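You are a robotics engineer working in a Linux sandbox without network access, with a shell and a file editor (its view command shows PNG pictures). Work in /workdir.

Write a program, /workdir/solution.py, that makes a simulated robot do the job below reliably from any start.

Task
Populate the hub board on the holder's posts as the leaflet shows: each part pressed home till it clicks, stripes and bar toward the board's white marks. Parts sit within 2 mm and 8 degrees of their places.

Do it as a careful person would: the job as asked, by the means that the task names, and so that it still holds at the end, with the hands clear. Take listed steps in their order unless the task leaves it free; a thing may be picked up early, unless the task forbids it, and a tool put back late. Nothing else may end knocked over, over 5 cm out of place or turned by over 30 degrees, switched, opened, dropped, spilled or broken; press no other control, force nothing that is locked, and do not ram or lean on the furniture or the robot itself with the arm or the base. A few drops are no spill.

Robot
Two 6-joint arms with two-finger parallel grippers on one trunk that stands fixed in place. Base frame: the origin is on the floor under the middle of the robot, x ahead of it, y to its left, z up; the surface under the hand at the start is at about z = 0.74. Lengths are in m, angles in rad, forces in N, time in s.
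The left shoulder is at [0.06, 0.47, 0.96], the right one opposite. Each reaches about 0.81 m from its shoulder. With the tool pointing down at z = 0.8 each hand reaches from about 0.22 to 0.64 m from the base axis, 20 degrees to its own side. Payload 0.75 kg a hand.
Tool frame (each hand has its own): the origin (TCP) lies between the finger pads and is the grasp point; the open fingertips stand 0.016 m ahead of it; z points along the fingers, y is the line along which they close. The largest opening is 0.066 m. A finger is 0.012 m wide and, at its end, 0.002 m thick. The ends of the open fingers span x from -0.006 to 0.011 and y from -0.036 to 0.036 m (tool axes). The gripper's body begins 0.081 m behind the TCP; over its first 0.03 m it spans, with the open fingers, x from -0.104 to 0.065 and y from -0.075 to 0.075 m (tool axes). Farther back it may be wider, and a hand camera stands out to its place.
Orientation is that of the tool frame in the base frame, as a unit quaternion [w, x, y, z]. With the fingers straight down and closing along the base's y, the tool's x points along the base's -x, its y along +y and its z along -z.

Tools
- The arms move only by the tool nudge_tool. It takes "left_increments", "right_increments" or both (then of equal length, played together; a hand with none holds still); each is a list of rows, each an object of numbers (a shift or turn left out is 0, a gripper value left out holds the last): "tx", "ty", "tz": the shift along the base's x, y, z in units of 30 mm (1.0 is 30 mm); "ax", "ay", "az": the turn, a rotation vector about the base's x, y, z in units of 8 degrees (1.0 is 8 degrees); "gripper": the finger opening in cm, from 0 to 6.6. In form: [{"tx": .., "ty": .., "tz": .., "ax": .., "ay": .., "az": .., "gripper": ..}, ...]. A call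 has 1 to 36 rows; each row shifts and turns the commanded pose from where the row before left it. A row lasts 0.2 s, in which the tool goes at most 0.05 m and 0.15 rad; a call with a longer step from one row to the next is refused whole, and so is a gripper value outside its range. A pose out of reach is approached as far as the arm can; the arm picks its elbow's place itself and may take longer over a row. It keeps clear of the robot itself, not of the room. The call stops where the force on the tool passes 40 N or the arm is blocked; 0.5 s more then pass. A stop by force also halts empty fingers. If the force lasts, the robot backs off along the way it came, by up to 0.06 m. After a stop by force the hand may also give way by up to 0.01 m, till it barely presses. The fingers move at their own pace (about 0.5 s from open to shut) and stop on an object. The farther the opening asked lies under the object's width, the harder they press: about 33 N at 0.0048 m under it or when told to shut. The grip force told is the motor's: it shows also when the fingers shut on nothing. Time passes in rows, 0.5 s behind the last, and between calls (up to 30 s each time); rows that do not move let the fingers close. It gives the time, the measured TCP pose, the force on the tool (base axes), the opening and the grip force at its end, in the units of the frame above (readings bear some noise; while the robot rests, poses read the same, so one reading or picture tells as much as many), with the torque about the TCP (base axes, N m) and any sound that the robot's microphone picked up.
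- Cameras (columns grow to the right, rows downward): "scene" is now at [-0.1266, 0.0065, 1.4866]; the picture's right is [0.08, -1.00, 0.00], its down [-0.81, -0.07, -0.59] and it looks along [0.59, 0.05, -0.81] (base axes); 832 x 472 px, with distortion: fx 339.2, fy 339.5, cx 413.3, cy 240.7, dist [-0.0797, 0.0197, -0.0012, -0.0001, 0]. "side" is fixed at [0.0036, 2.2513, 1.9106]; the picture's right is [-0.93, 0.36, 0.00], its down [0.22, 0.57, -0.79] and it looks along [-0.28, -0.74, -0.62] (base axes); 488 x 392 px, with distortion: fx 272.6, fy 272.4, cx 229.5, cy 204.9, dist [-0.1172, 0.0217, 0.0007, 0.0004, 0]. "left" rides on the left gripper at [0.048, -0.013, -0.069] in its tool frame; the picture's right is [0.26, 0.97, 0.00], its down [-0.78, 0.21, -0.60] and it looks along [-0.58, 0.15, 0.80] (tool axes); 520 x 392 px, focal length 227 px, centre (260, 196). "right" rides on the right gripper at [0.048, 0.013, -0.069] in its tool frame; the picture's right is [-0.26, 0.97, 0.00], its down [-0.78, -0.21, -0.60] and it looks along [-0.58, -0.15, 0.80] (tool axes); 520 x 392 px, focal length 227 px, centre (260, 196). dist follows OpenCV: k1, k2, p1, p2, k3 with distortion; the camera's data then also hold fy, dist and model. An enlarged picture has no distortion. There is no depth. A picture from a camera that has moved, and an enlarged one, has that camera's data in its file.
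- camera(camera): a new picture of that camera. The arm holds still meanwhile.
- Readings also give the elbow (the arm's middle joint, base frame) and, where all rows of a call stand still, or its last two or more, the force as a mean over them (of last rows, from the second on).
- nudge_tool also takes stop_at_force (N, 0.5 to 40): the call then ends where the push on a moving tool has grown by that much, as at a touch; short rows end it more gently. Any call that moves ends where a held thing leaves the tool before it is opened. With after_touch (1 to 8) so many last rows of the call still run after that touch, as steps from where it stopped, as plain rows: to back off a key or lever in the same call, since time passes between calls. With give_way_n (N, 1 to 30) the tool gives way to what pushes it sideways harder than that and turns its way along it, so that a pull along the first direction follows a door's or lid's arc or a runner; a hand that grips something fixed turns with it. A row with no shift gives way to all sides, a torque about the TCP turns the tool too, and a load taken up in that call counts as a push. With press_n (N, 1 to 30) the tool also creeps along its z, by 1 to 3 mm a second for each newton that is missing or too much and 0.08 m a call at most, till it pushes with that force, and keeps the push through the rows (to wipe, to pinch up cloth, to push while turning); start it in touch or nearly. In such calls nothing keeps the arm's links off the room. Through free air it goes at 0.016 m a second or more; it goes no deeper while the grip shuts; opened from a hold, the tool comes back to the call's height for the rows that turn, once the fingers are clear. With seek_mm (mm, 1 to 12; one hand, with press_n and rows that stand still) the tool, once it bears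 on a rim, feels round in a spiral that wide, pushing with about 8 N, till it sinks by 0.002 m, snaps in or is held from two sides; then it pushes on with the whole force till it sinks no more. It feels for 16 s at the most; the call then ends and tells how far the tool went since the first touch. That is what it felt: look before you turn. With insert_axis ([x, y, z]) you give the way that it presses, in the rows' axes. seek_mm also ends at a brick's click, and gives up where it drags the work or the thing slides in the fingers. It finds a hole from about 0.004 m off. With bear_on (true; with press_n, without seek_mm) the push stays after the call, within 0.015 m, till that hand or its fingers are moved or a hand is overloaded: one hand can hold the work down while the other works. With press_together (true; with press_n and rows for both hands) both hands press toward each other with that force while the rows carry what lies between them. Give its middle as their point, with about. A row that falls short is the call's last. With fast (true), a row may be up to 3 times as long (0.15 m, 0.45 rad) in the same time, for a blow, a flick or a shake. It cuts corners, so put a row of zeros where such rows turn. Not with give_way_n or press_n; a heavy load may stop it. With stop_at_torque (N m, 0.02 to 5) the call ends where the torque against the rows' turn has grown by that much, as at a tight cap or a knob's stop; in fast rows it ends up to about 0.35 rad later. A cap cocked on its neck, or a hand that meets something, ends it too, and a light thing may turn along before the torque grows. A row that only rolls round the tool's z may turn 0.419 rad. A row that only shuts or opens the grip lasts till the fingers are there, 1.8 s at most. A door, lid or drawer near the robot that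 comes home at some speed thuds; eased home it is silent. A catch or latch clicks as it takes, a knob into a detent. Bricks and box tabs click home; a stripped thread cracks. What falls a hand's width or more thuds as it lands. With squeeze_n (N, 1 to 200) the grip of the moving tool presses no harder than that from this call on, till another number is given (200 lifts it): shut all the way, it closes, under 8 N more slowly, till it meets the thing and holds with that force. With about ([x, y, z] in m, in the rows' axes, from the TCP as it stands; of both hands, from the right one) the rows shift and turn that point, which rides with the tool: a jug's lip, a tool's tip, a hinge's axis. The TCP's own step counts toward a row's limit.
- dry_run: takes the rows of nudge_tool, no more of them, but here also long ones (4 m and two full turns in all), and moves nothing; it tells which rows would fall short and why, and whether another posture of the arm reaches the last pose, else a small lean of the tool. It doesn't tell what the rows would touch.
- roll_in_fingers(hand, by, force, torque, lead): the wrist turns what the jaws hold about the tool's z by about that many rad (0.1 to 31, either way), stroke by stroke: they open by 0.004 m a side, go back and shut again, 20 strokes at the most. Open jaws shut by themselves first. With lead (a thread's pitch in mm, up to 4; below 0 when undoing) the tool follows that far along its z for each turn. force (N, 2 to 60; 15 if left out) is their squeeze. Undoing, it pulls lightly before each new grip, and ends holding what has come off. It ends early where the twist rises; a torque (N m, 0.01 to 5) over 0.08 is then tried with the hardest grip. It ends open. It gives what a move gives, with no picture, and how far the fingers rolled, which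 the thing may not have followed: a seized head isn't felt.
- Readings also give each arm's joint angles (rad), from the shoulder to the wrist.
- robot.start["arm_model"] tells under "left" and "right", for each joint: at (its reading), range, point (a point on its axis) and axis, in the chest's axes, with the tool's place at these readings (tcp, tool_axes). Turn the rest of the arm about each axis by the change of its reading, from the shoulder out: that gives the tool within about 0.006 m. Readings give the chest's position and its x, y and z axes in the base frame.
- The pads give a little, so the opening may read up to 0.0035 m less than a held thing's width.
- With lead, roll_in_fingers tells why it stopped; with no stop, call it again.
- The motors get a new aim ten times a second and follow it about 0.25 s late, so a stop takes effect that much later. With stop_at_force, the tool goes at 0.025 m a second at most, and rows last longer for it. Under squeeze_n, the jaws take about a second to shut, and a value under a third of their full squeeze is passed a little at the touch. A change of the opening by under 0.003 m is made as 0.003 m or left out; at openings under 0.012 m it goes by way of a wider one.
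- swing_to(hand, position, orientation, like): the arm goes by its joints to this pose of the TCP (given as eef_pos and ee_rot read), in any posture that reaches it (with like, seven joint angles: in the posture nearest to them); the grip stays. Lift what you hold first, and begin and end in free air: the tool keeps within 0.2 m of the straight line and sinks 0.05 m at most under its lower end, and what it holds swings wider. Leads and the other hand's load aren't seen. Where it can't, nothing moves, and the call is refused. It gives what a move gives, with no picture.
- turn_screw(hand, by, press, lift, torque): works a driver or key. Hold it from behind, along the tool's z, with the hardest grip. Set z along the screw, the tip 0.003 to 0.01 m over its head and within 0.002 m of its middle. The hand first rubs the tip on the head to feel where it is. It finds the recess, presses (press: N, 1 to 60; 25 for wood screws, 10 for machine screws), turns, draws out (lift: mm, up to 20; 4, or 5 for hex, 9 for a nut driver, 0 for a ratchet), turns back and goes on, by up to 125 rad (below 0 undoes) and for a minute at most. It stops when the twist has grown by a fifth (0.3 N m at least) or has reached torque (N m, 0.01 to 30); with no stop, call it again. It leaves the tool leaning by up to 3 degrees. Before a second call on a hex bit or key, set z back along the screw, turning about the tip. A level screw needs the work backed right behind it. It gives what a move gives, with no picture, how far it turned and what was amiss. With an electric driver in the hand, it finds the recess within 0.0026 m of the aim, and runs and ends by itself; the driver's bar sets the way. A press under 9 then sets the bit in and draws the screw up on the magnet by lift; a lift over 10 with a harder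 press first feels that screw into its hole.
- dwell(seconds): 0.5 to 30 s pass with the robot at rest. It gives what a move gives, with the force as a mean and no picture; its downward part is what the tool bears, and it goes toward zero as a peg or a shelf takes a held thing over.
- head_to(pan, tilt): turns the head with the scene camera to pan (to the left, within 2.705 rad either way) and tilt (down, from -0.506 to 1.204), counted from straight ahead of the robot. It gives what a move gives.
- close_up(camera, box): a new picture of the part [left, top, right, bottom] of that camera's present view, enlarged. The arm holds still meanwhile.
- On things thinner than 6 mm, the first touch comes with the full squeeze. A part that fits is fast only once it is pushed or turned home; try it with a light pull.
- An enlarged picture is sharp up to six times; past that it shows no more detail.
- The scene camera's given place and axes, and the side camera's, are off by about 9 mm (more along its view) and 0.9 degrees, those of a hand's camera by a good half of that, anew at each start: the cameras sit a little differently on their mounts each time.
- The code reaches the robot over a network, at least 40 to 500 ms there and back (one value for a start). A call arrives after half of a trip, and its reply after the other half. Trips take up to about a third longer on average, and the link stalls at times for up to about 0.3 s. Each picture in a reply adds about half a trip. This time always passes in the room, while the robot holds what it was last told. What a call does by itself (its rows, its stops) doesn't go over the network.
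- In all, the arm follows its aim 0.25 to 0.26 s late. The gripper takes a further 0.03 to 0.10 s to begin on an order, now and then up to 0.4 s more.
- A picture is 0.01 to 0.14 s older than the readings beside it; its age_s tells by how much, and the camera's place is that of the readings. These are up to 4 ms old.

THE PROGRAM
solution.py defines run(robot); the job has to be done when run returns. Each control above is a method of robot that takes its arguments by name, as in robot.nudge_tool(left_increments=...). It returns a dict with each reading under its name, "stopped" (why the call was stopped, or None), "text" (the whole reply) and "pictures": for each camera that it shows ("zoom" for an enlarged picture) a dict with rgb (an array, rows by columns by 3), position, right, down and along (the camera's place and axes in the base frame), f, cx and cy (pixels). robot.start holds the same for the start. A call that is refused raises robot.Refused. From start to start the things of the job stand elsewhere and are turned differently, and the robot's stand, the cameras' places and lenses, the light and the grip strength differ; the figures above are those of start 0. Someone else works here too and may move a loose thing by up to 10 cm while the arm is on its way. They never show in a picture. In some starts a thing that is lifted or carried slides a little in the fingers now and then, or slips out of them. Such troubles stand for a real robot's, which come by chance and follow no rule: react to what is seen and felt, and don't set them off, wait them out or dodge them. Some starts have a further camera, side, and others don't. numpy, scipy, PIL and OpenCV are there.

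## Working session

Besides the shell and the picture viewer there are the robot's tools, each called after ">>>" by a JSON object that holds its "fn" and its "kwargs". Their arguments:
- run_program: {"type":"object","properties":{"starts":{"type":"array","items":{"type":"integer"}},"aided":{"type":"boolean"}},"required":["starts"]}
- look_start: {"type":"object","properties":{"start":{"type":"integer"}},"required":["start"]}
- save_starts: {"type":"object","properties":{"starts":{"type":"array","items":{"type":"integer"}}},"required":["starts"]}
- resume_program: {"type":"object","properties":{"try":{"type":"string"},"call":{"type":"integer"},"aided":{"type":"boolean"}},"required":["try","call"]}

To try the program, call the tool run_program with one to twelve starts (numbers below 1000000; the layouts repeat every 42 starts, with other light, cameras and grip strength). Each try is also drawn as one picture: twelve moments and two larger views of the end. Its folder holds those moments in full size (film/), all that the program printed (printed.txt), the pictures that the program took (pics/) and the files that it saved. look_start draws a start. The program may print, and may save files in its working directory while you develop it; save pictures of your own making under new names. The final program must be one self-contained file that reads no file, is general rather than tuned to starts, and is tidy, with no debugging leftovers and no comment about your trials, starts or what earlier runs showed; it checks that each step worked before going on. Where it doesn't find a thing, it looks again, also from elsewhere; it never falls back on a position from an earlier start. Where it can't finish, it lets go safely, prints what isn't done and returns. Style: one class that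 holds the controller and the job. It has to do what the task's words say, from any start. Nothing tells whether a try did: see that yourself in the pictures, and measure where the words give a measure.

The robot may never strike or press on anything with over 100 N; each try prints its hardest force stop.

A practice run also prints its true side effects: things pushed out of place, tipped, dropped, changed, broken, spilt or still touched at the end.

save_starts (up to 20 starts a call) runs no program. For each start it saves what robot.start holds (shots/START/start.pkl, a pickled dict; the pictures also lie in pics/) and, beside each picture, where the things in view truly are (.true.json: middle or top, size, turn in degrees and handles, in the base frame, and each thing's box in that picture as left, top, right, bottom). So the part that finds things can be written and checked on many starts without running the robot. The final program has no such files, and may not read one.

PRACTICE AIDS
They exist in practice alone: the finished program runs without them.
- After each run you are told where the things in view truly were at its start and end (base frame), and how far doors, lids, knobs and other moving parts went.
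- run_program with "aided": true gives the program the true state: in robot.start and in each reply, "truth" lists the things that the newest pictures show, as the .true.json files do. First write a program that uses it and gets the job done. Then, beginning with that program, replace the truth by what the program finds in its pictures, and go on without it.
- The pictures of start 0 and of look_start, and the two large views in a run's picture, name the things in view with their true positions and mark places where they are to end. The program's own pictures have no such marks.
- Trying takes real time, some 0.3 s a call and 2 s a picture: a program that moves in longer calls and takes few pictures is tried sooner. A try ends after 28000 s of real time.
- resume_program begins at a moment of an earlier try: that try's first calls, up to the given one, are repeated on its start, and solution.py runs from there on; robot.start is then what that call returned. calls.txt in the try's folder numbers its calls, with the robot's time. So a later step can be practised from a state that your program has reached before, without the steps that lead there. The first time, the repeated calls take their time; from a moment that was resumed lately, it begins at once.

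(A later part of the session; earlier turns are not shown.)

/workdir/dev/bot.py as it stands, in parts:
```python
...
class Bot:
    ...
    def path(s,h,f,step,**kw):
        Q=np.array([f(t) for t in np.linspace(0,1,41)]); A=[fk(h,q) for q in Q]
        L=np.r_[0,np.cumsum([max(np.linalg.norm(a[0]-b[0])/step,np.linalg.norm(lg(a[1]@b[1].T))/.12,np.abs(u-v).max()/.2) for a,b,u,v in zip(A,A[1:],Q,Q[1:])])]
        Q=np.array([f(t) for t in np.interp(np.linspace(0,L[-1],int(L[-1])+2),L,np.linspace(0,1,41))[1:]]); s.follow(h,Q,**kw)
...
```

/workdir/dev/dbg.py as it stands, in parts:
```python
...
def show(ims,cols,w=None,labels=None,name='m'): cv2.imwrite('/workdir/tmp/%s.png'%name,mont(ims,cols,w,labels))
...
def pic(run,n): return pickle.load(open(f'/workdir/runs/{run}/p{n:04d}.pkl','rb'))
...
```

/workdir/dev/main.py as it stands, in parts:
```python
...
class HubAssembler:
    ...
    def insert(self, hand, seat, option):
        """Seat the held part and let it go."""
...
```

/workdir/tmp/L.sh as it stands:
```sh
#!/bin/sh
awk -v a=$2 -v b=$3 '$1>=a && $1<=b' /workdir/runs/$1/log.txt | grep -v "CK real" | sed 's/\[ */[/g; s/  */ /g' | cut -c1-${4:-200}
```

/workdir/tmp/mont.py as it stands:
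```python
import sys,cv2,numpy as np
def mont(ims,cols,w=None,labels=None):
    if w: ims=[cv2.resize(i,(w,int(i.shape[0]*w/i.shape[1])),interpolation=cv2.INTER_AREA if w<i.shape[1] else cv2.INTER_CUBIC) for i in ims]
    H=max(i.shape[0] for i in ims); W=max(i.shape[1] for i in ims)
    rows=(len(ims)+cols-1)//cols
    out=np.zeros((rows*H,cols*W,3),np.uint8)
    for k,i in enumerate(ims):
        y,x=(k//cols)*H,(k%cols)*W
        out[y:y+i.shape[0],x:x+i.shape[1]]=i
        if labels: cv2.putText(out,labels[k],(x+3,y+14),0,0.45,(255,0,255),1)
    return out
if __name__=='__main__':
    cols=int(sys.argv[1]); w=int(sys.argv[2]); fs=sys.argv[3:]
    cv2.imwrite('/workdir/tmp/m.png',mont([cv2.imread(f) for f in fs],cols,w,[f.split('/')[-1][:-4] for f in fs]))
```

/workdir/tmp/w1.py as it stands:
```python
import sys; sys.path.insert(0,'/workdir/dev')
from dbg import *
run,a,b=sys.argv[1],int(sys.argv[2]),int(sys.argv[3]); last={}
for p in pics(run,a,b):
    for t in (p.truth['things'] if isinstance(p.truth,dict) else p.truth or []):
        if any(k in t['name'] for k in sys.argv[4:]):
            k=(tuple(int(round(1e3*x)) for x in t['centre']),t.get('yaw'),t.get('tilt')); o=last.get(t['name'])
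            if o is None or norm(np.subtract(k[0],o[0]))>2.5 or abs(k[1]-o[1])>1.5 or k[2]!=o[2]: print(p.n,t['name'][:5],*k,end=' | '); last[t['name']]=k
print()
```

View /workdir/tmp/m.png

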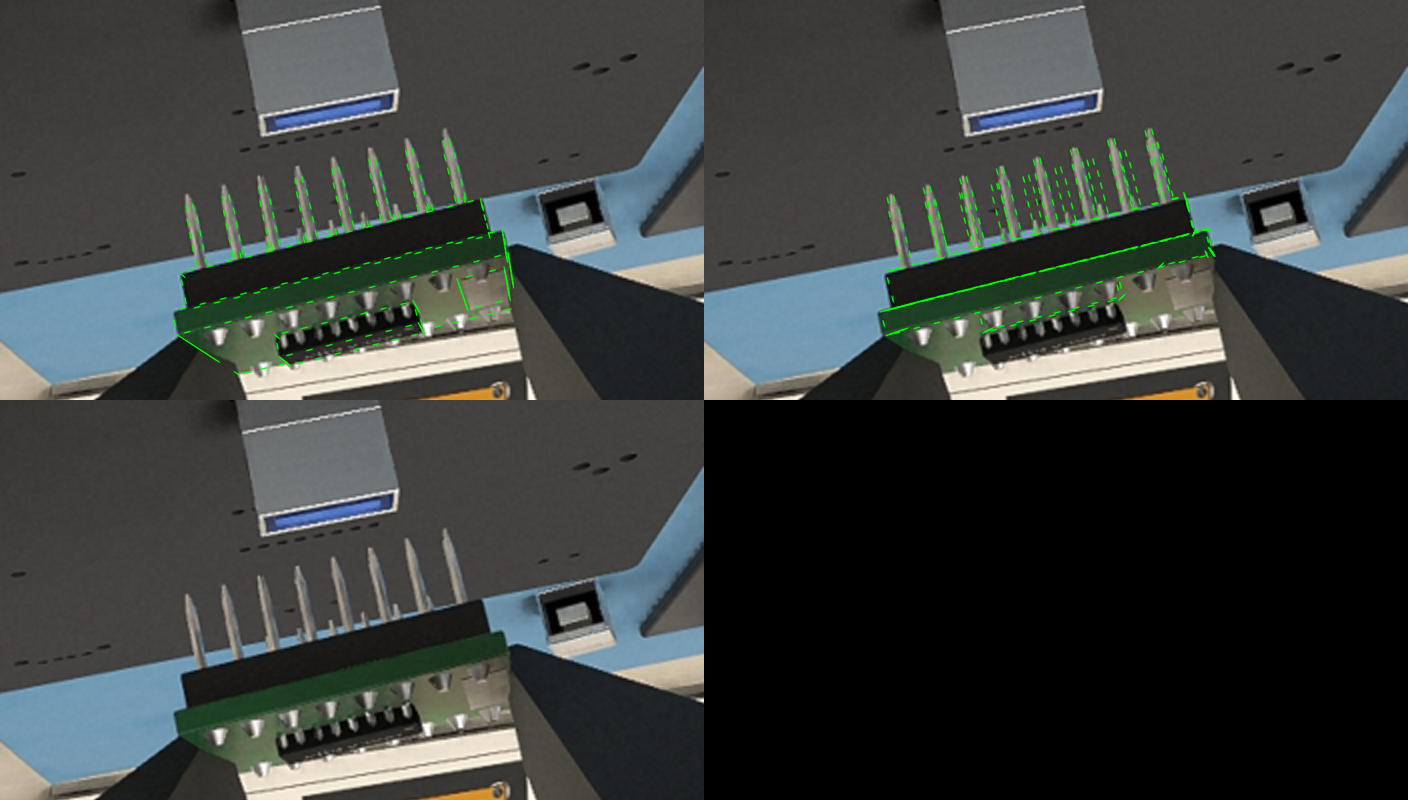

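```bash
cd /workdir; tmp/L.sh 046_start158 120 700 150 | grep -v "settle\|examine" | head -70; python3 tmp/w1.py 046_start158 0 700 board holder | head -30
```

```text
147 t469 surveyed 0 -> 18 {}
147 t469 SURVEY ()
150 t481 surveyed 18 -> 18 {}
152 t490 board ('[572.2 205.3 766.6] h-89', array([0. , 0.02]))
154 t493 holder [531.6 53.5 753. ] h-89 0.892198357592884
156 t498 last fit 0.74
174 t547 closed gap 27.0 for 18.2 err [-18.4 -0.85 -23.24] [0.01 0.02 -0.01]
174 t547 TROUBLE the left hand does not get to its place
176 t549 board ('[573.6 205.1 767.2] h-89', array([0.01, 0.02]))
178 t554 holder [532.1 49.4 753. ] h-90 0.8559170499528761
180 t558 last fit 0.74
197 t605 closed gap 27.0 for 18.2 err [-20.78 -0.39 -22.98] [0. 0.01 0. ]
197 t605 TROUBLE the left hand does not get to its place
199 t607 board ('[572.5 205.5 767.1] h-89', array([0.01, 0.02]))
201 t611 holder [532.3 49.4 753. ] h-90 0.878947459136569
203 t616 last fit 0.74
217 t655 closed gap 27.0 for 18.2 err [-19.89 -2.68 -21.66] [0.02 0.02 -0. ]
217 t655 TROUBLE the left hand does not get to its place
219 t659 board ('[571. 204.5 767.9] h-89', array([0.01, 0.01]))
221 t662 holder [532.8 50. 753. ] h-90 0.8616321474011963
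223 t667 last fit 0.73
235 t699 closed gap 17.3 for 18.2 err [-2.11 0.82 -0.4 ] [0. -0.01 -0. ]
240 t711 board ('[529.3 47.6 781.3] h-91', array([-0.03, -0.04]))
244 t719 board ('[532.7 50.4 779.7] h-90', array([0., 0.]))
252 t740 board ('[534.7 48.4 772.7] h-89', array([0.01, 0.07]))
253 t740 holder [526.5 49.9 753. ] h-91 0.7712872850302759
255 t747 last fit 0.26
263 t767 closed gap 27.3 for 18.2 err [-22.4 -0.37 -22.95] [0.01 0.02 -0.01]
263 t767 TROUBLE the left hand does not get to its place
264 t767 board ('[533.4 48.5 772.5] h-91', array([0.01, 0.07]))
265 t767 holder [527.5 49.6 753. ] h-91 0.8580663812118476
267 t770 last fit 0.32
278 t799 closed gap 27.3 for 18.2 err [-21.62 -0.63 -22.71] [0.01 0.02 -0. ]
278 t799 TROUBLE the left hand does not get to its place
279 t799 board ('[533.3 47.5 772.6] h-91', array([0.01, 0.07]))
280 t799 holder [527.6 49.5 753. ] h-91 0.8586520032089658
282 t803 last fit 0.30
295 t836 closed gap 27.3 for 18.2 err [-15.58 0.69 -25.19] [0.01 0.04 -0.01]
295 t836 TROUBLE the left hand does not get to its place
296 t836 board ('[533.3 48.2 772.5] h-91', array([0.01, 0.07]))
297 t836 holder [527.7 49.4 753. ] h-91 0.8653755228793946
299 t841 last fit 0.28
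314 t881 closed gap 17.3 for 18.2 err [-1.18 1.09 0.67] [-0.01 -0. 0.01]
323 t902 board ('[545.6 173.4 771.9] h-88', array([0.1 , 0.01]))
327 t910 board ('[546.5 186. 778.6] h-89', array([0.01, 0.01]))
329 t914 board ('[544.7 185.6 777.1] h-89', array([0., 0.]))
337 t936 board ('[546.7 185.9 770.1] h-87', array([0.01, 0.23]))
354 t979 TROUBLE the holder is not in sight
356 t983 board ('[547.6 188. 769.5] h-87', array([0.01, 0.24]))
372 t1023 TROUBLE the holder is not in sight
374 t1028 board ('[546.8 187.9 768.7] h-87', array([0. , 0.23]))
390 t1064 TROUBLE the holder is not in sight
392 t1070 board ('[548.8 185. 770.7] h-88', array([0.02, 0.22]))
408 t1108 TROUBLE the holder is not in sight
410 t1112 board ('[547.4 187.9 769.3] h-87', array([0.01, 0.24]))
426 t1154 TROUBLE the holder is not in sight
428 t1161 board ('[547.8 184.9 769.4] h-88', array([0.01, 0.21]))
444 t1204 TROUBLE the holder is not in sight
444 t1204 END 0
4 large (566, 195, 769) -90.0 0 | 219 large (563, 197, 769) -89.0 0 | 240 large (525, 43, 784) -91.0 4 | 244 large (528, 45, 783) -89.0 1 | 252 large (530, 43, 775) -89.0 3 | 323 large (541, 168, 775) -87.0 6 | 327 large (542, 181, 781) -88.0 0 | 329 large (540, 180, 780) -88.0 1 | 337 large (540, 178, 772) -88.0 12 | 
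```

```bash
cd /workdir; tmp/L.sh 046_start158 150 340 330 | grep "settle\|TEXT\|closed\|board" | head -50; cat tmp/x1.py; python3 tmp/x1.py 046_start158 154 174
```

```text
152 t490 board ('[572.2 205.3 766.6] h-89', array([0. , 0.02]))
162 t513 settle l 1.3 0.4,-0.3,1.0 -0.0,0.9,1.6 0.5,1.1,1.0 1.6,-0.2,3.1 -0.7,-0.0,-1.6
173 t544 settle l 0.9 0.8,-1.1,2.3 0.6,-0.4,2.2 1.4,-0.6,2.1 1.4,-0.6,1.9 1.3,-0.6,1.9 0.9,-0.1,1.8 0.9,-0.6,2.0 -0.2,0.2,1.8 0.9,-2.8,1.8 -0.4,0.1,1.7 0.9,-0.6,1.7
174 t547 closed gap 27.0 for 18.2 err [-18.4 -0.85 -23.24] [0.01 0.02 -0.01]
176 t549 board ('[573.6 205.1 767.2] h-89', array([0.01, 0.02]))
185 t571 settle l 1.3 2.1,-1.1,3.0 -1.5,0.2,-1.5 -0.7,0.5,-1.3 -0.1,0.7,-0.1
196 t602 settle l 0.9 2.4,-1.1,2.9 -0.3,-0.3,2.1 0.3,-0.6,2.2 1.1,-0.3,2.5 0.6,0.2,2.2 1.3,0.0,2.3 -0.8,-0.9,1.9 1.8,-2.8,2.2 1.1,-0.5,2.2 -1.8,0.9,1.9 1.1,-2.5,2.2
197 t605 closed gap 27.0 for 18.2 err [-20.78 -0.39 -22.98] [0. 0.01 0. ]
199 t607 board ('[572.5 205.5 767.1] h-89', array([0.01, 0.02]))
205 t621 settle l 1.3 -0.1,-0.0,0.8
216 t652 settle l 0.9 0.8,-0.9,2.5 1.5,0.0,2.2 1.4,-0.4,2.1 1.6,-1.0,2.1 1.2,-0.3,2.1 -1.1,0.1,1.9 1.3,-0.7,2.1 1.4,-1.8,2.1 0.8,-0.2,2.1 -0.6,0.5,2.0 0.9,-2.3,2.1
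217 t655 closed gap 27.0 for 18.2 err [-19.89 -2.68 -21.66] [0.02 0.02 -0. ]
219 t659 board ('[571. 204.5 767.9] h-89', array([0.01, 0.01]))
226 t674 settle l 1.3 -0.5,-1.2,0.6 -0.5,-0.3,0.5
234 t697 settle l 0.9 0.0,-0.8,1.8 0.5,-0.6,1.3 0.1,-0.9,1.4 0.5,0.5,1.3 0.4,0.0,1.2 1.0,0.5,1.2 0.6,-0.4,1.3 0.2,-0.1,1.1
235 t699 closed gap 17.3 for 18.2 err [-2.11 0.82 -0.4 ] [0. -0.01 -0. ]
238 t707 settle l 1.5 -0.0,-0.2,0.6
240 t711 board ('[529.3 47.6 781.3] h-91', array([-0.03, -0.04]))
242 t717 settle l 1.5 0.1,-0.8,1.9 -0.1,0.5,-0.8
244 t719 board ('[532.7 50.4 779.7] h-90', array([0., 0.]))
246 t725 settle l 0.8 0.7,-0.6,0.2 -0.7,0.1,0.1
252 t740 board ('[534.7 48.4 772.7] h-89', array([0.01, 0.07]))
258 t754 settle l 1.3 1.6,-1.6,0.1 0.3,-0.5,0.1
262 t764 settle l 0.9 1.7,-1.3,3.7 1.2,-1.0,3.3 1.5,0.8,3.3 2.4,1.0,3.1
263 t767 closed gap 27.3 for 18.2 err [-22.4 -0.37 -22.95] [0.01 0.02 -0.01]
264 t767 board ('[533.4 48.5 772.5] h-91', array([0.01, 0.07]))
271 t780 settle l 1.3 1.2,-0.6,4.1 -1.3,0.9,-1.3 1.0,-0.4,-0.4
277 t796 settle l 0.9 1.0,-0.6,3.7 0.6,-2.2,3.5 1.4,1.6,3.4 3.2,1.2,3.4 1.3,-0.3,3.2 0.9,-0.5,3.2
278 t799 closed gap 27.3 for 18.2 err [-21.62 -0.63 -22.71] [0.01 0.02 -0. ]
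279 t799 board ('[533.3 47.5 772.6] h-91', array([0.01, 0.07]))
286 t812 settle l 1.3 2.5,-1.5,3.8 -1.1,0.9,-1.5 0.2,-0.8,-0.4
294 t834 settle l 0.9 1.1,-1.4,3.8 1.3,-1.0,3.0 0.7,0.5,3.3 -0.1,-1.6,3.3 0.3,0.4,3.3 0.3,-1.6,3.3 1.4,-0.9,2.8 1.8,0.8,3.0
295 t836 closed gap 27.3 for 18.2 err [-15.58 0.69 -25.19] [0.01 0.04 -0.01]
296 t836 board ('[533.3 48.2 772.5] h-91', array([0.01, 0.07]))
302 t848 settle l 1.3 -1.2,-0.1,-1.4 -0.2,0.4,0.7
313 t879 settle l 0.9 2.8,-0.6,5.3 0.1,-1.7,5.0 0.5,-1.2,4.0 -0.5,-1.8,1.4 1.7,0.3,-1.9 0.7,1.2,-1.9 -1.1,1.6,-4.1 -1.4,1.0,-3.8 0.7,-0.0,-2.2 -1.5,0.5,-2.5 0.7,-0.9,0.3
314 t881 closed gap 17.3 for 18.2 err [-1.18 1.09 0.67] [-0.01 -0. 0.01]
321 t899 settle l 1.5 0.5,-0.7,4.2 0.1,-0.3,1.6 0.6,-0.8,1.5 0.8,0.0,1.7 0.1,0.3,1.6
323 t902 board ('[545.6 173.4 771.9] h-88', array([0.1 , 0.01]))
326 t910 settle l 1.5 -1.1,-0.2,-1.8 -0.2,0.1,-1.7 0.9,0.7,0.2
327 t910 board ('[546.5 186. 778.6] h-89', array([0.01, 0.01]))
328 t914 settle l 1.5 -0.8,-0.3,-0.4
329 t914 board ('[544.7 185.6 777.1] h-89', array([0., 0.]))
331 t920 settle l 0.8 -1.0,0.6,-0.6 0.3,0.0,0.1
337 t936 board ('[546.7 185.9 770.1] h-87', array([0.01, 0.23]))
import sys; sys.path.insert(0,'/workdir/dev')
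from dbg import *
run=sys.argv[1]
for m in moves(run):
    if int(sys.argv[2])<=m['n']<=int(sys.argv[3]): print(m['n'],round(m['t'],1),m['h'],apply(m['tool'],TIP).round(1),m['tool'][:3,2].round(2),m['tool'][:3,1].round(2),'F',m['F'].round(0),'gap %.1f'%m['gap'],m['q'].round(2))
155 498.5 left [613.7 205.6 810.6] [ 0.12 -0.71 -0.7 ] [0.99 0.08 0.1 ] F [-6.  2.  4.] gap 34.0 [ 0.19  0.9   1.15  1.04  0.97 -1.81]
157 501.1 left [614.7 204.7 794.4] [ 0.13 -0.71 -0.69] [0.99 0.1  0.09] F [-3.  1.  3.] gap 27.0 [ 0.19  0.93  1.16  1.07  0.93 -1.84]
158 503.0 left [615.  204.6 788.4] [ 0.13 -0.71 -0.69] [0.99 0.1  0.09] F [-10.   2.   4.] gap 27.0 [ 0.19  0.94  1.15  1.08  0.93 -1.84]
159 505.5 left [614.6 205.7 789. ] [ 0.14 -0.71 -0.69] [0.99 0.09 0.1 ] F [-8.  2.  4.] gap 27.0 [ 0.19  0.93  1.16  1.08  0.93 -1.86]
160 508.0 left [615.1 206.  788.4] [ 0.14 -0.71 -0.69] [0.99 0.1  0.09] F [-8.  2.  4.] gap 27.0 [ 0.19  0.94  1.16  1.08  0.93 -1.85]
161 510.5 left [616.2 204.7 790.5] [ 0.14 -0.71 -0.69] [0.99 0.1  0.1 ] F [-2.  1.  3.] gap 27.0 [ 0.19  0.94  1.16  1.08  0.93 -1.85]
162 512.9 left [614.  204.9 785.8] [ 0.13 -0.71 -0.69] [0.99 0.1  0.08] F [-11.   2.   4.] gap 27.0 [ 0.19  0.94  1.15  1.08  0.94 -1.84]
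163 515.0 left [615.4 203.7 775.7] [ 0.14 -0.71 -0.69] [0.99 0.1  0.1 ] F [-8.  2.  7.] gap 27.0 [ 0.19  0.97  1.15  1.11  0.92 -1.88]
164 517.9 left [615.2 204.4 775.6] [ 0.14 -0.71 -0.69] [0.99 0.1  0.1 ] F [-11.   3.   6.] gap 27.0 [ 0.19  0.96  1.15  1.09  0.92 -1.87]
165 520.8 left [616.  204.3 775.5] [ 0.13 -0.71 -0.69] [0.99 0.1  0.09] F [-9.  2.  7.] gap 27.0 [ 0.19  0.97  1.14  1.09  0.92 -1.87]
166 523.8 left [616.  204.3 775.3] [ 0.14 -0.71 -0.69] [0.99 0.1  0.1 ] F [-10.   2.   9.] gap 27.0 [ 0.19  0.97  1.15  1.1   0.92 -1.87]
167 526.7 left [615.9 204.3 775.3] [ 0.14 -0.71 -0.69] [0.99 0.1  0.09] F [-10.   3.   8.] gap 27.0 [ 0.19  0.97  1.15  1.1   0.92 -1.87]
168 529.6 left [615.5 204.8 775.2] [ 0.13 -0.71 -0.7 ] [0.99 0.09 0.09] F [-14.   4.  12.] gap 27.5 [ 0.19  0.97  1.14  1.09  0.92 -1.87]
169 532.5 left [615.5 204.2 775.3] [ 0.14 -0.71 -0.69] [0.99 0.1  0.09] F [-10.   1.   8.] gap 27.0 [ 0.19  0.97  1.15  1.1   0.91 -1.87]
170 535.5 left [614.5 205.1 775.2] [ 0.13 -0.71 -0.69] [0.99 0.09 0.09] F [-15.   4.  11.] gap 27.5 [ 0.19  0.97  1.15  1.09  0.93 -1.86]
171 538.4 left [615.6 202.  775.2] [ 0.14 -0.71 -0.69] [0.99 0.1  0.1 ] F [-12.   2.  11.] gap 27.3 [ 0.19  0.97  1.15  1.11  0.91 -1.88]
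172 541.3 left [614.2 205.  775.1] [ 0.13 -0.7  -0.7 ] [0.99 0.1  0.09] F [-13.   4.  13.] gap 27.8 [ 0.19  0.96  1.16  1.09  0.92 -1.86]
173 544.2 left [615.5 204.2 775.1] [ 0.14 -0.71 -0.69] [0.99 0.1  0.1 ] F [-7. -0.  9.] gap 27.3 [ 0.19  0.97  1.15  1.1   0.92 -1.88]
174 547.0 left [610.7 208.4 802.6] [ 0.12 -0.7  -0.7 ] [0.99 0.09 0.08] F [ 6. -1. -6.] gap 27.0 [ 0.19  0.9   1.18  1.05  0.95 -1.81]
```

```bash
cd /workdir; cat src/a_geom.py | sed -n 95,295p
```

```text
    return np.stack(np.broadcast_arrays(c * np.cos(azimuth), c * np.sin(azimuth), np.sin(elevation)), -1)


def grid(*axes):
    """All combinations of the axes' values, one array for each axis."""
    return [a.ravel() for a in np.meshgrid(*axes, indexing='ij')]


# ---------------------------------------------------------------- the arms

HANDS = ('left', 'right')
OTHER = {'left': 'right', 'right': 'left'}
SIDE = {'left': 1, 'right': -1}
SHOULDER = {h: np.array([60., 470. * SIDE[h], 960.]) for h in HANDS}
SENSE = {'left': np.array([-1., 1, 1, -1, 1, -1]), 'right': np.ones(6)}
UPPER_ARM, FOREARM, WRIST_TO_TCP, ELBOW_OFFSET = 305.8, 300., 199.7, .1961
JOINT_LOW = np.array([-3., -1.75, .5, -2.95, .2, -2.95])
JOINT_HIGH = np.array([3., 1.19, 2.9, 2.95, 2.05, 2.95])
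SLACK = np.array([2.5, 14.7, 6.3, 2.9, 2.9, 3.]) * 1e-3     # how far friction holds a joint behind its aim
PLATFORM = (216., 868.)                                     # its front and its top, with the robot's margin
STIFFNESS = np.array([170., 240, 330, 70, 170, 30]) * 1e3
SAG_LOAD = np.array([0, 11., 4, 5, 5, 0])                   # the weight at the hand that each joint gives way to
CAMERA = {h: frame([-.5772, .1532 * s, .8021], [.2566 * s, .9665, 0], [47.8, -12.9 * s, -69.2])
          for h, s in SIDE.items()}
FOCAL, PICTURE = 227.4, np.array([520., 392.])


def chain(hand, q):
    """Nominal pose of the tool, and the axes and origins of the joints."""
    q = q * SENSE[hand]
    base = spin(EZ, q[..., 0])
    fore = base @ spin(EY, q[..., 1] + q[..., 2])
    roll = fore @ spin(EZ, q[..., 3])
    tool = roll @ spin(EY, q[..., 4]) @ spin(EZ, q[..., 5])
    elbow = SHOULDER[hand] + UPPER_ARM * (base @ spin(EY, q[..., 1] + ELBOW_OFFSET))[..., :3, 2]
    wrist = elbow + FOREARM * fore[..., :3, 2]
    tool[..., :3, 3] = wrist + WRIST_TO_TCP * tool[..., :3, 2]
    axes = [T[..., :3, i] for T, i in zip((base, base, base, fore, roll, tool), (2, 1, 1, 2, 1, 2))]
    origins = np.broadcast_arrays(SHOULDER[hand], SHOULDER[hand], elbow, wrist, wrist, wrist)
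    return tool, np.stack(axes, -2) * SENSE[hand][:, None], np.stack(origins, -2)


def forward(hand, q):
    return chain(hand, q)[0]


def jacobian(hand, q, point=ORIGIN):
    tool, axes, origins = chain(hand, q)
    return np.swapaxes(np.concatenate([np.cross(axes, apply(tool, point)[..., None, :] - origins), axes], -1), -1, -2)


def commanded(hand, aims):
    """The poses to command so that the soft joints, under the arm's weight, pull toward these angles."""
    return forward(hand, aims + SAG_LOAD * jacobian(hand, aims, -130 * EZ)[..., 2, :] / STIFFNESS)


def backward(hand, T):
    """Nominal joint angles for a pose of the tool; the arm is stretched where that is too far."""
    w = apply(T, -WRIST_TO_TCP * EZ) - SHOULDER[hand]
    d = norm(w)
    pan, dip = np.arctan2(w[..., 1], w[..., 0]), np.arctan2(norm(w[..., :2]), w[..., 2])
    upper, fore = (np.arccos(np.clip((a * a + d * d - b * b) / (2 * a * d), -1, 1))
                   for a, b in ((UPPER_ARM, FOREARM), (FOREARM, UPPER_ARM)))
    M = inverse(spin(EZ, pan) @ spin(EY, dip + fore)) @ T
    return SENSE[hand] * np.stack([
        pan, dip - upper - ELBOW_OFFSET, fore + upper + ELBOW_OFFSET, np.arctan2(M[..., 1, 2], M[..., 0, 2]),
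        np.arccos(np.clip(M[..., 2, 2], -1, 1)), np.arctan2(M[..., 2, 1], -M[..., 2, 0])], -1)


def sharpen(hand, q, q_doubt, T, turn_doubt):
    """Roughly known joint angles, improved by a reading of the tool's nominal pose."""
    seen, weight = forward(hand, q), np.repeat([20, 1 / turn_doubt], 3)
    error = np.r_[T[:3, 3] - seen[:3, 3], twist(T @ inverse(seen))]
    A = jacobian(hand, q) * weight[:, None]
    return q + np.linalg.solve(A.T @ A + np.eye(6) / q_doubt ** 2, A.T @ (error * weight))


def eased(hand, path, pace):
    """Steps of at most pace mm along a path of joint angles, starting and ending gently."""
    T = forward(hand, path)
    rows = np.max([norm(np.diff(T[:, :3, 3], axis=0)) / pace, norm(twist(T[1:] @ inverse(T[:-1]))) / .12,
                   np.abs(np.diff(path, axis=0)).max(1) / .22], 0)
    rows = np.r_[0, np.cumsum(rows + 1e-9)]
    count = int(rows[-1] + 2 * min(rows[-1], 1)) + 1
    speed = np.minimum(np.minimum(np.arange(count), np.arange(count)[::-1]) * .4 + .25, 1)
    return np.stack([np.interp(np.cumsum(speed) / speed.sum() * rows[-1], rows, joint) for joint in path.T], -1)


def corrections(hand, x):
    """Joint offsets, true stand of the arm and true camera mount from 18 calibration values."""
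    stand = shift(x[..., 15:18]) @ about(turn(x[..., 12:15]), SHOULDER[hand])
    mount = shift(x[..., 9:12]) @ about(turn(x[..., 6:9]), CAMERA[hand][:3, 3]) @ CAMERA[hand]
    return x[..., :6], stand, mount


def camera_pose(hand, q, x):
    offsets, stand, mount = corrections(hand, x)
    return stand @ forward(hand, q + offsets) @ mount


CALIBRATION_SPREAD = np.r_[[.015] * 3, [.06] * 3, [.008] * 3, [6.] * 3, [.008] * 3, [7.] * 3]

# ---------------------------------------------------------------- the gripper's shape, in the tool's frame

TIP_LOW, TIP_HIGH, TIP_END, TIP_THICK = -1.4, 8.6, 16.1, 1.75
FLARE_LOW, FLARE_HIGH, FLARE_INNER, FLARE_OUTER = .41, .21, .105, .40
TIP = np.array([(TIP_LOW + TIP_HIGH) / 2, 0, TIP_END])
BODY = ((-27, 29, -75, 75, -101, -71), (-104, -56, -22, 22, -138, -91), (-113, -27, -22, 22, -126, -91),
        (29, 65, -24, 24, -100, -66), (-45, 45, -36, 36, -215, -101))
BALLS = np.array([(4, 0, 8, 14), (2, 0, -15, 26), (0, 0, -48, 42), (50, 0, -80, 26), (-85, 0, -113, 38),
                  (-45, 0, -110, 30), (0, 0, -135, 48), (0, 0, -195, 48)]
                 + [(0, y, -86, 33) for y in (-58, -20, 20, 58)], float)


def finger_point(side, gap, across, outward, back):
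    """A point of a finger: across and outward run from 0 to 1, back counts mm from its end."""
    low, high = TIP_LOW - FLARE_LOW * back, TIP_HIGH + FLARE_HIGH * back + .11 * np.maximum(back - 20, 0)
    inner, outer = FLARE_INNER * back, TIP_THICK + FLARE_OUTER * back
    y = side * (gap / 2 + inner + outward * (outer - inner))
    return np.stack(np.broadcast_arrays(low + across * (high - low), y, TIP_END - back), -1)


def finger_solids(gap, travel=0.):
    """Both fingers as half-spaces n.p <= c, swept from gap to gap + travel."""
    solids = []
    for side in (-1, 1):
        normals = unit([(0, 0, 1), (-1, 0, FLARE_LOW), (1, 0, FLARE_HIGH + .04), (0, -side, -FLARE_INNER),
                        (0, side, FLARE_OUTER), (0, 0, -1)])
        points = [(0, 0, TIP_END), (TIP_LOW, 0, TIP_END), (TIP_HIGH, 0, TIP_END), (0, side * gap / 2, TIP_END),
                  (0, side * ((gap + travel) / 2 + TIP_THICK), TIP_END), (0, 0, -72)]
        solids.append((normals, (normals * points).sum(1)))
    return solids


def box_solid(bounds):
    """A box, given by its least and greatest x, y and z, as half-spaces."""
    return np.kron(np.eye(3), [[-1], [1]]), np.array(bounds) * np.tile([-1, 1], 3)


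BODY_SOLIDS = [box_solid(bounds) for bounds in BODY]


def placed(T, solids):
    return [(normals @ T[:3, :3].T, offsets + normals @ T[:3, :3].T @ T[:3, 3]) for normals, offsets in solids]


def distance_to(solids, points):
    """A lower bound of each point's distance from the solids, below zero inside."""
    return np.min([(points @ normals.T - offsets).max(-1) for normals, offsets in solids], 0)


@lru_cache(None)
def finger_skin(gap, travel):
    """Points on the edges of both fingers, swept from gap to gap + travel."""
    ends = [finger_point(side, gap + travel * outward, across, outward, 0.) for side in (-1, 1)
            for across, outward in product(np.linspace(0, 1, 7), np.linspace(0, 1, 4)) if across % 1 * (outward % 1) == 0]
    backs = np.array([1.3, 2.6, 4, 5.5, 7.5, 10, 13, 17, 22, 29, 38, 50])
    return np.vstack(ends + [finger_point(side, gap + travel * outward, across, outward, backs)
                             for side, across, outward in product((-1, 1), (0, 1), (0, 1))])


def body_skin(step, boxes=BODY):
    points = []
    for box in np.reshape(boxes, (-1, 3, 2)):
        p = np.stack(grid(*[np.linspace(a, b, int((b - a) / step) + 2) for a, b in box]), -1)
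        points.append(p[distance_to(BODY_SOLIDS, p) > -1])
    return np.vstack(points)


BODY_SKIN, FINE_BODY_SKIN = body_skin(30), body_skin(10, BODY[:-1])
OUTLINE = np.vstack([body_skin(999), finger_point(*grid((-1, 1), [66], (0, 1), [1], [0])), [TIP + 22 * EZ]])


def arm_balls(hand, q, first=0):
    """Centres and radii of balls that enclose the hand and the forearm; the first three are the fingers."""
    tool, _, origins = chain(hand, q)
    fore = origins[..., 3:4, :] + np.linspace(.15, 1, 6)[:, None] * (origins[..., 2:3, :] - origins[..., 3:4, :])
    return np.concatenate([apply(tool, BALLS[first:, :3]), fore], -2), np.r_[BALLS[first:, 3], [50] * 6]


def gap_between(a, b):
    """The least distance between two sets of balls."""
    return (norm(a[0][..., :, None, :] - b[0][..., None, :, :]) - a[1][:, None] - b[1]).min((-2, -1))


def over_platform(hand, q):
    """How far the arm stays above the space that the robot keeps free over its own platform."""
    centres = arm_balls(hand, q)[0]
    return np.maximum(centres[..., 2] - PLATFORM[1], 4 * (centres[..., 0] - PLATFORM[0])).min(-1)


def strain(hand, q):
    """A cost for postures near the arm's limits; infinite beyond them, or where the arm meets the robot."""
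    fold = -85 * np.sin(q[:, 4]) * np.cos(q[:, 5]) - 87 * np.cos(q[:, 4])
    room = np.minimum(q - JOINT_LOW, JOINT_HIGH - q)
    cost = (np.maximum(1 - room / [.1, .1, .65, .2, .3, .2], 0) ** 2 * [1, 1, 8, 1, 1, 1]).sum(1)
    cost[(room < 0).any(1) | (fold > 95)] = np.inf
    live = np.flatnonzero(cost < np.inf)
    above = over_platform(hand, q[live])
    cost[live] += np.where(above > 3, 3 * np.maximum(1 - above / 25, 0) ** 2, np.inf)
    return cost
```

```bash
cd /workdir; sed -n 260,393p src/c_vision.py; tmp/L.sh 046_start158 0 100 200 | grep -v examine | head; sed -n 1,30p src/b_kit.py
```

```text
def track(model, T, views, reach, doubt):
    """The fit next to a pose, which first slides, as level as may be, to where the views show it."""
    seen = np.cumsum([register(view, model, T, reach)[0] for view in views], 0)
    across = np.cumsum([view.camera[:3, :2] @ view.camera[:3, :2].T for view in views], 0) + np.diag([0, 0, .01])
    return refine(model, shift([*np.linalg.solve(across, seen[..., None])[..., 0], ORIGIN]) @ T, views, doubt=doubt)[0]


def identify(views, point, kinds, leaning):
    """The best fit of a part of one of these kinds that lies, or may also lean, near a point."""
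    fits = [Record(score=-np.inf, share=0)]
    for kind in kinds:
        colour, model, T = PARTS[kind].colour, part_model(kind), resting_attitudes(kind)
        if not colour or max((colour_match(view.image.astype(float), colour) > 0).mean() for view in views) > .003:
            if leaning:
                T = np.concatenate([T, pose(Rotation.random(1500, random_state=0).as_matrix())])
            fit = refine(model, search(model, shift(point - middle_of(kind, T)) @ T, views, 9), views)[0]
            if fit.share > .44:
                T = search(model, shift(middle_of(kind, fit.pose) - middle_of(kind, T)) @ T, views, 6, keep=8)
                fit = refine(model, np.concatenate([T, lookalikes(kind, fit.pose)]), views)[0]
            fits.append(Record(kind=kind, pose=fit.pose, score=fit.score / len(views), share=fit.share))
    return max(fits, key=lambda fit: fit.score)


def dark_spots(picture, radius):
    level = np.log(picture.rgb.astype(np.float32).sum(2) + 20)
    level = cv2.GaussianBlur(level, (0, 0), max(.7, .45 * radius))
    disc = cv2.getStructuringElement(cv2.MORPH_ELLIPSE, (2 * int(2 * radius) + 3,) * 2)
    depth = cv2.morphologyEx(level, cv2.MORPH_CLOSE, disc) - level
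    floor = np.maximum(3 * cv2.blur(depth, (int(16 * radius) + 1,) * 2), .22)
    y, x = np.add(np.nonzero(((depth == cv2.dilate(depth, np.ones((3, 3)))) & (depth > floor))[3:-3, 3:-3]), 3)
    sides = ((depth[y, x - 1], depth[y, x + 1]), (depth[y - 1, x], depth[y + 1, x]))
    return np.c_[x, y] + np.stack([(a - b) / (2 * (a + b - 2 * depth[y, x]) - 1e-6) for a, b in sides], -1)


def find_holes(picture, holes, plate):
    """The camera's pose in the frame of a plate that lies roughly as given, from its pattern of holes."""
    local = Record(camera=inverse(plate) @ picture.camera, K=picture.K)
    spots = dark_spots(picture, .7 * picture.K[0, 0] / inverse(local.camera)[2, 3])
    flat = on_plane(local, spots, 0)[:, :2]
    flat, guesses, best = flat[norm(flat) < 110], [], None
    if len(flat) < 12:
        return None
    for angle, scale in product(np.radians(np.arange(-9, 10, 1.5)), np.arange(.82, 1.19, .03)):
        pattern = scale * apply(spin(EZ, angle), holes)
        steps = (flat[:, None] - pattern[:, :2]).reshape(-1, 2)
        cells = (steps[np.abs(steps).max(1) < 40] // 2 + 20).astype(int) @ [40, 1]
        votes = cv2.blur(np.bincount(cells, minlength=1600).reshape(40, 40).astype(np.float32), (2, 2))
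        peaks = (votes * (votes == cv2.dilate(votes, np.ones((9, 9))))).ravel()
        guesses += [(peaks[i], pattern + np.r_[2 * np.array(divmod(i, 40)) - 40, 0]) for i in np.argsort(-peaks)[:3]]
    tree, seen_from = cKDTree(spots), inverse(local.camera)
    for _, pattern in sorted(guesses, key=lambda guess: -guess[0])[:60]:
        uv, r, t = project(local, pattern), twist(seen_from)[:, None], seen_from[:3, 3:].copy()
        for gate in (7, 5, 4, 3, 2, 1.2, 1.2):
            distance, index = tree.query(uv)
            near = distance < gate
            if near.sum() < 12:
                break
            _, r, t = cv2.solvePnP(holes[near], spots[index[near]], picture.K, None, r, t, True)
            uv = cv2.projectPoints(holes, r, t, picture.K, None)[0][:, 0]
        else:
            score = np.exp(-2 * distance ** 2).sum()
            if score > (best.score if best else .6 * len(holes)):
                best = Record(score=score, camera=inverse(shift(t[:, 0]) @ turn(r[:, 0])), centre=holes[near].mean(0))
    return best


def find_corners(picture, colour, size, near, extent=(800, 640)):
    """The corners of a rectangle of this colour and size that lies in the plane of the pose near, or None."""
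    image, inside = from_above(picture, near, extent)
    mask = cv2.morphologyEx(((colour_match(image, colour) > 0) * inside).astype(np.uint8), cv2.MORPH_OPEN, np.ones((3, 3)))
    mask, found = cv2.morphologyEx(mask, cv2.MORPH_CLOSE, np.ones((5, 5))), []
    for contour in cv2.findContours(mask, cv2.RETR_EXTERNAL, cv2.CHAIN_APPROX_NONE)[0]:
        centre, sides, angle = cv2.minAreaRect(contour)
        quarters = round(angle / 90)
        sides = np.roll(sides, quarters)
        misfit = np.abs(sides / size - 1).max()
        if misfit < .13:
            found.append((misfit, shift([*centre, 0]) @ spin(EZ, np.radians(angle - 90 * quarters)), sides, contour[:, 0]))
    if not found:
        return None
    _, T, sides, contour = min(found, key=lambda plate: plate[0])
    points, lines = apply(inverse(T), np.c_[contour, 0 * contour[:, 0]])[:, :2], []
    for axis, sign in ((1, -1), (0, 1), (1, 1), (0, -1)):
        along, out = points[:, 1 - axis], sign * points[:, axis]
        slope, level = grid(np.linspace(-.06, .06, 41), sides[axis] / 2 - np.arange(0, 14, .5))
        best = np.argmax(np.exp(-(out - level[:, None] - slope[:, None] * along) ** 2).sum(1))
        lines.append(np.r_[np.roll([sign, -slope[best]], axis), -level[best] - .5])
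    corners = np.cross(np.roll(lines, 1, 0), lines)
    return apply(near @ shift(np.r_[-np.array(extent) / 2, 0]) @ T, corners / corners[:, 2:] - EZ)


def plate_pose(corners):
    return frame(EZ, corners[1] + corners[2] - corners[0] - corners[3], corners.mean(0))


def camera_by_corners(picture, seen, true):
    """The pose from which a picture was taken, given where it seems to show some corners and where they are."""
    start = inverse(picture.camera)
    _, r, t = cv2.solvePnP(true, project(picture, seen), picture.K, None, twist(start)[:, None], start[:3, 3:].copy(), True)
    return inverse(shift(t[:, 0]) @ turn(r[:, 0]))


def find_clutter(picture, mat, size):
    """The outlines of large things that lie on the table beside the mat."""
    image, inside = from_above(picture, mat, size)
    u, v = np.abs(np.meshgrid(*[np.arange(n) - n / 2 for n in size]))
    beside = (inside > 0) & (u > MAT_SIZE[0] / 2 + 8) & (v < 215)
    level = np.log(cv2.GaussianBlur(image, (0, 0), 2) + 15)
    level -= np.median(level[beside & (u < MAT_SIZE[0] / 2 + 70)], 0)
    mask = (beside & (np.ptp(level, axis=2) > .35)).astype(np.uint8)
    mask = cv2.morphologyEx(cv2.morphologyEx(mask, cv2.MORPH_OPEN, np.ones((7, 7))), cv2.MORPH_CLOSE, np.ones((5, 5)))
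    contours = [c[:, 0] for c in cv2.findContours(mask, cv2.RETR_EXTERNAL, cv2.CHAIN_APPROX_SIMPLE)[0] if cv2.contourArea(c) > 1500]
    return [apply(mat, np.c_[c - np.array(size) / 2, 0 * c[:, 0]]) for c in contours]


def shades(picture, plane, size):
    """A map of a picture on a plane, in logarithms and with its colours stressed; and where it has content."""
    image, inside = from_above(picture, plane, size)
    level = np.log(cv2.GaussianBlur(image, (0, 0), .8) + 15)
    return level + 1.5 * (level - level.mean(2, keepdims=True)), inside


def odd_spots(picture, plane, size):
    """A map of how much each place on a plane differs from the lines of background that run through it."""
    level, inside = shades(picture, plane, size)
    odd = np.min([norm(level - median_filter(level, shape)) for shape in ((51, 1, 1), (1, 51, 1))], 0)
    return cv2.GaussianBlur(np.minimum(odd, .5) * inside, (0, 0), 2.5)


def changed_spots(before, after, plane, size):
    """A map of how much each place on a plane differs between two pictures from the same camera."""
    change = cv2.GaussianBlur(shades(after, plane, size)[0] - shades(before, plane, size)[0], (0, 0), 1.2)
    return cv2.GaussianBlur(np.minimum(norm(change), .5), (0, 0), 2.5)
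0 t0 STAGE calibrate
37 t91 fingers left [0.04 -0.2 0.07] [-0. 0. -0.] [np.float64(0.84), np.float64(0.82)]
66 t181 fingers right [1.79 -0.74 0.83] [-0. -0. -0.] [np.float64(0.64), np.float64(0.81)]
66 t181 SURVEY (0.17,)


# ---------------------------------------------------------------- the kit

TABLE, MAT_TOP, FOAM_TOP, HOLDER_TOP, BOARD_ON_RISERS, BOARD_ON_POSTS = 740., 750., 757.8, 753., 765.6, 768.4
SAFE_HEIGHT = 800.          # the hand's outline stays above this while it swings
MAT_SIZE, FOAM_SIZE, HOLDER_SIZE, BOARD_SIZE = (440, 300), (112, 116), (150, 140), (120, 110)
BOARD_START, HOLDER_PLACE = (-150, 75), (0, 30)
RISER_SIZE, RISER_PLACES = (12, 84), ((-178, 75), (-122, 75))
FOAM_PLACE = {'left foam': (-150, -72), 'right foam': (150, -40)}
FOAM_SEATS = {'left foam': 'fuse usb fuse host fuse small_cap usb small_cap fuse',
              'right foam': 'fuse coil usb jack chip small_cap small_cap usb fuse'}
POSTS = np.array([(u, v, 0.) for u in (-55, 55) for v in (-50, 50)])
HEADER_SIZE, HEADER_OFFSET, CHIP_SEAT = (21.4, 3., 8.5), 7.62, (0, 40)


def pair(x):
    return [(-x, 0), (x, 0)]


# size: the body; pins and fine: places of the long and the short pins; hole: radii of a long pin and its hole;
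# outline: what the board prints round the seat; turns: how many ways round the part may sit.
PARTS = {name: Record(**{'round': False, 'fine': [], 'turns': 1, 'colour': None, **data}) for name, data in dict(
    chip=dict(size=(22, 19, 4.1), pins=[(2.54 * (i - 3.5), s * HEADER_OFFSET) for i in range(8) for s in (-1, 1)],
              hole=(.34, .5), outline=(23.8, 20.8), colour='green'),
    crystal=dict(size=(10.3, 4, 13), pins=pair(2.44), hole=(.37, .65), outline=(12.6, 5.9), turns=2),
    fuse=dict(size=(8.4, 4, 8.55), pins=pair(2.54), hole=(.38, .65), outline=(9.9, 5.8), turns=2, colour='red'),
    small_cap=dict(size=(7.8, 7.8, 12.25), pins=pair(1.75), hole=(.35, .65), outline=(5.7,), round=True, colour='blue'),
    coil=dict(size=(12, 12, 14), pins=pair(3.75), hole=(.42, .65), outline=(6.75,), round=True, turns=2,
              colour='copper'),
```

```bash
cd /workdir; cat > tmp/a2.py <<'E'
import sys; sys.path.insert(0,'/workdir/dev')
from dbg import *
run=sys.argv[1]; ims=[];labs=[]
for n in map(int,sys.argv[2:]):
    p=pic(run,n); ims.append(p.rgb[...,::-1]); labs.append('%d %s'%(n,p.hand))
show(ims,3,500,labs)
E
python3 tmp/a2.py 046_start158 150 152 154 156 244 252 253 337 339
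```

```text
(no output)
```

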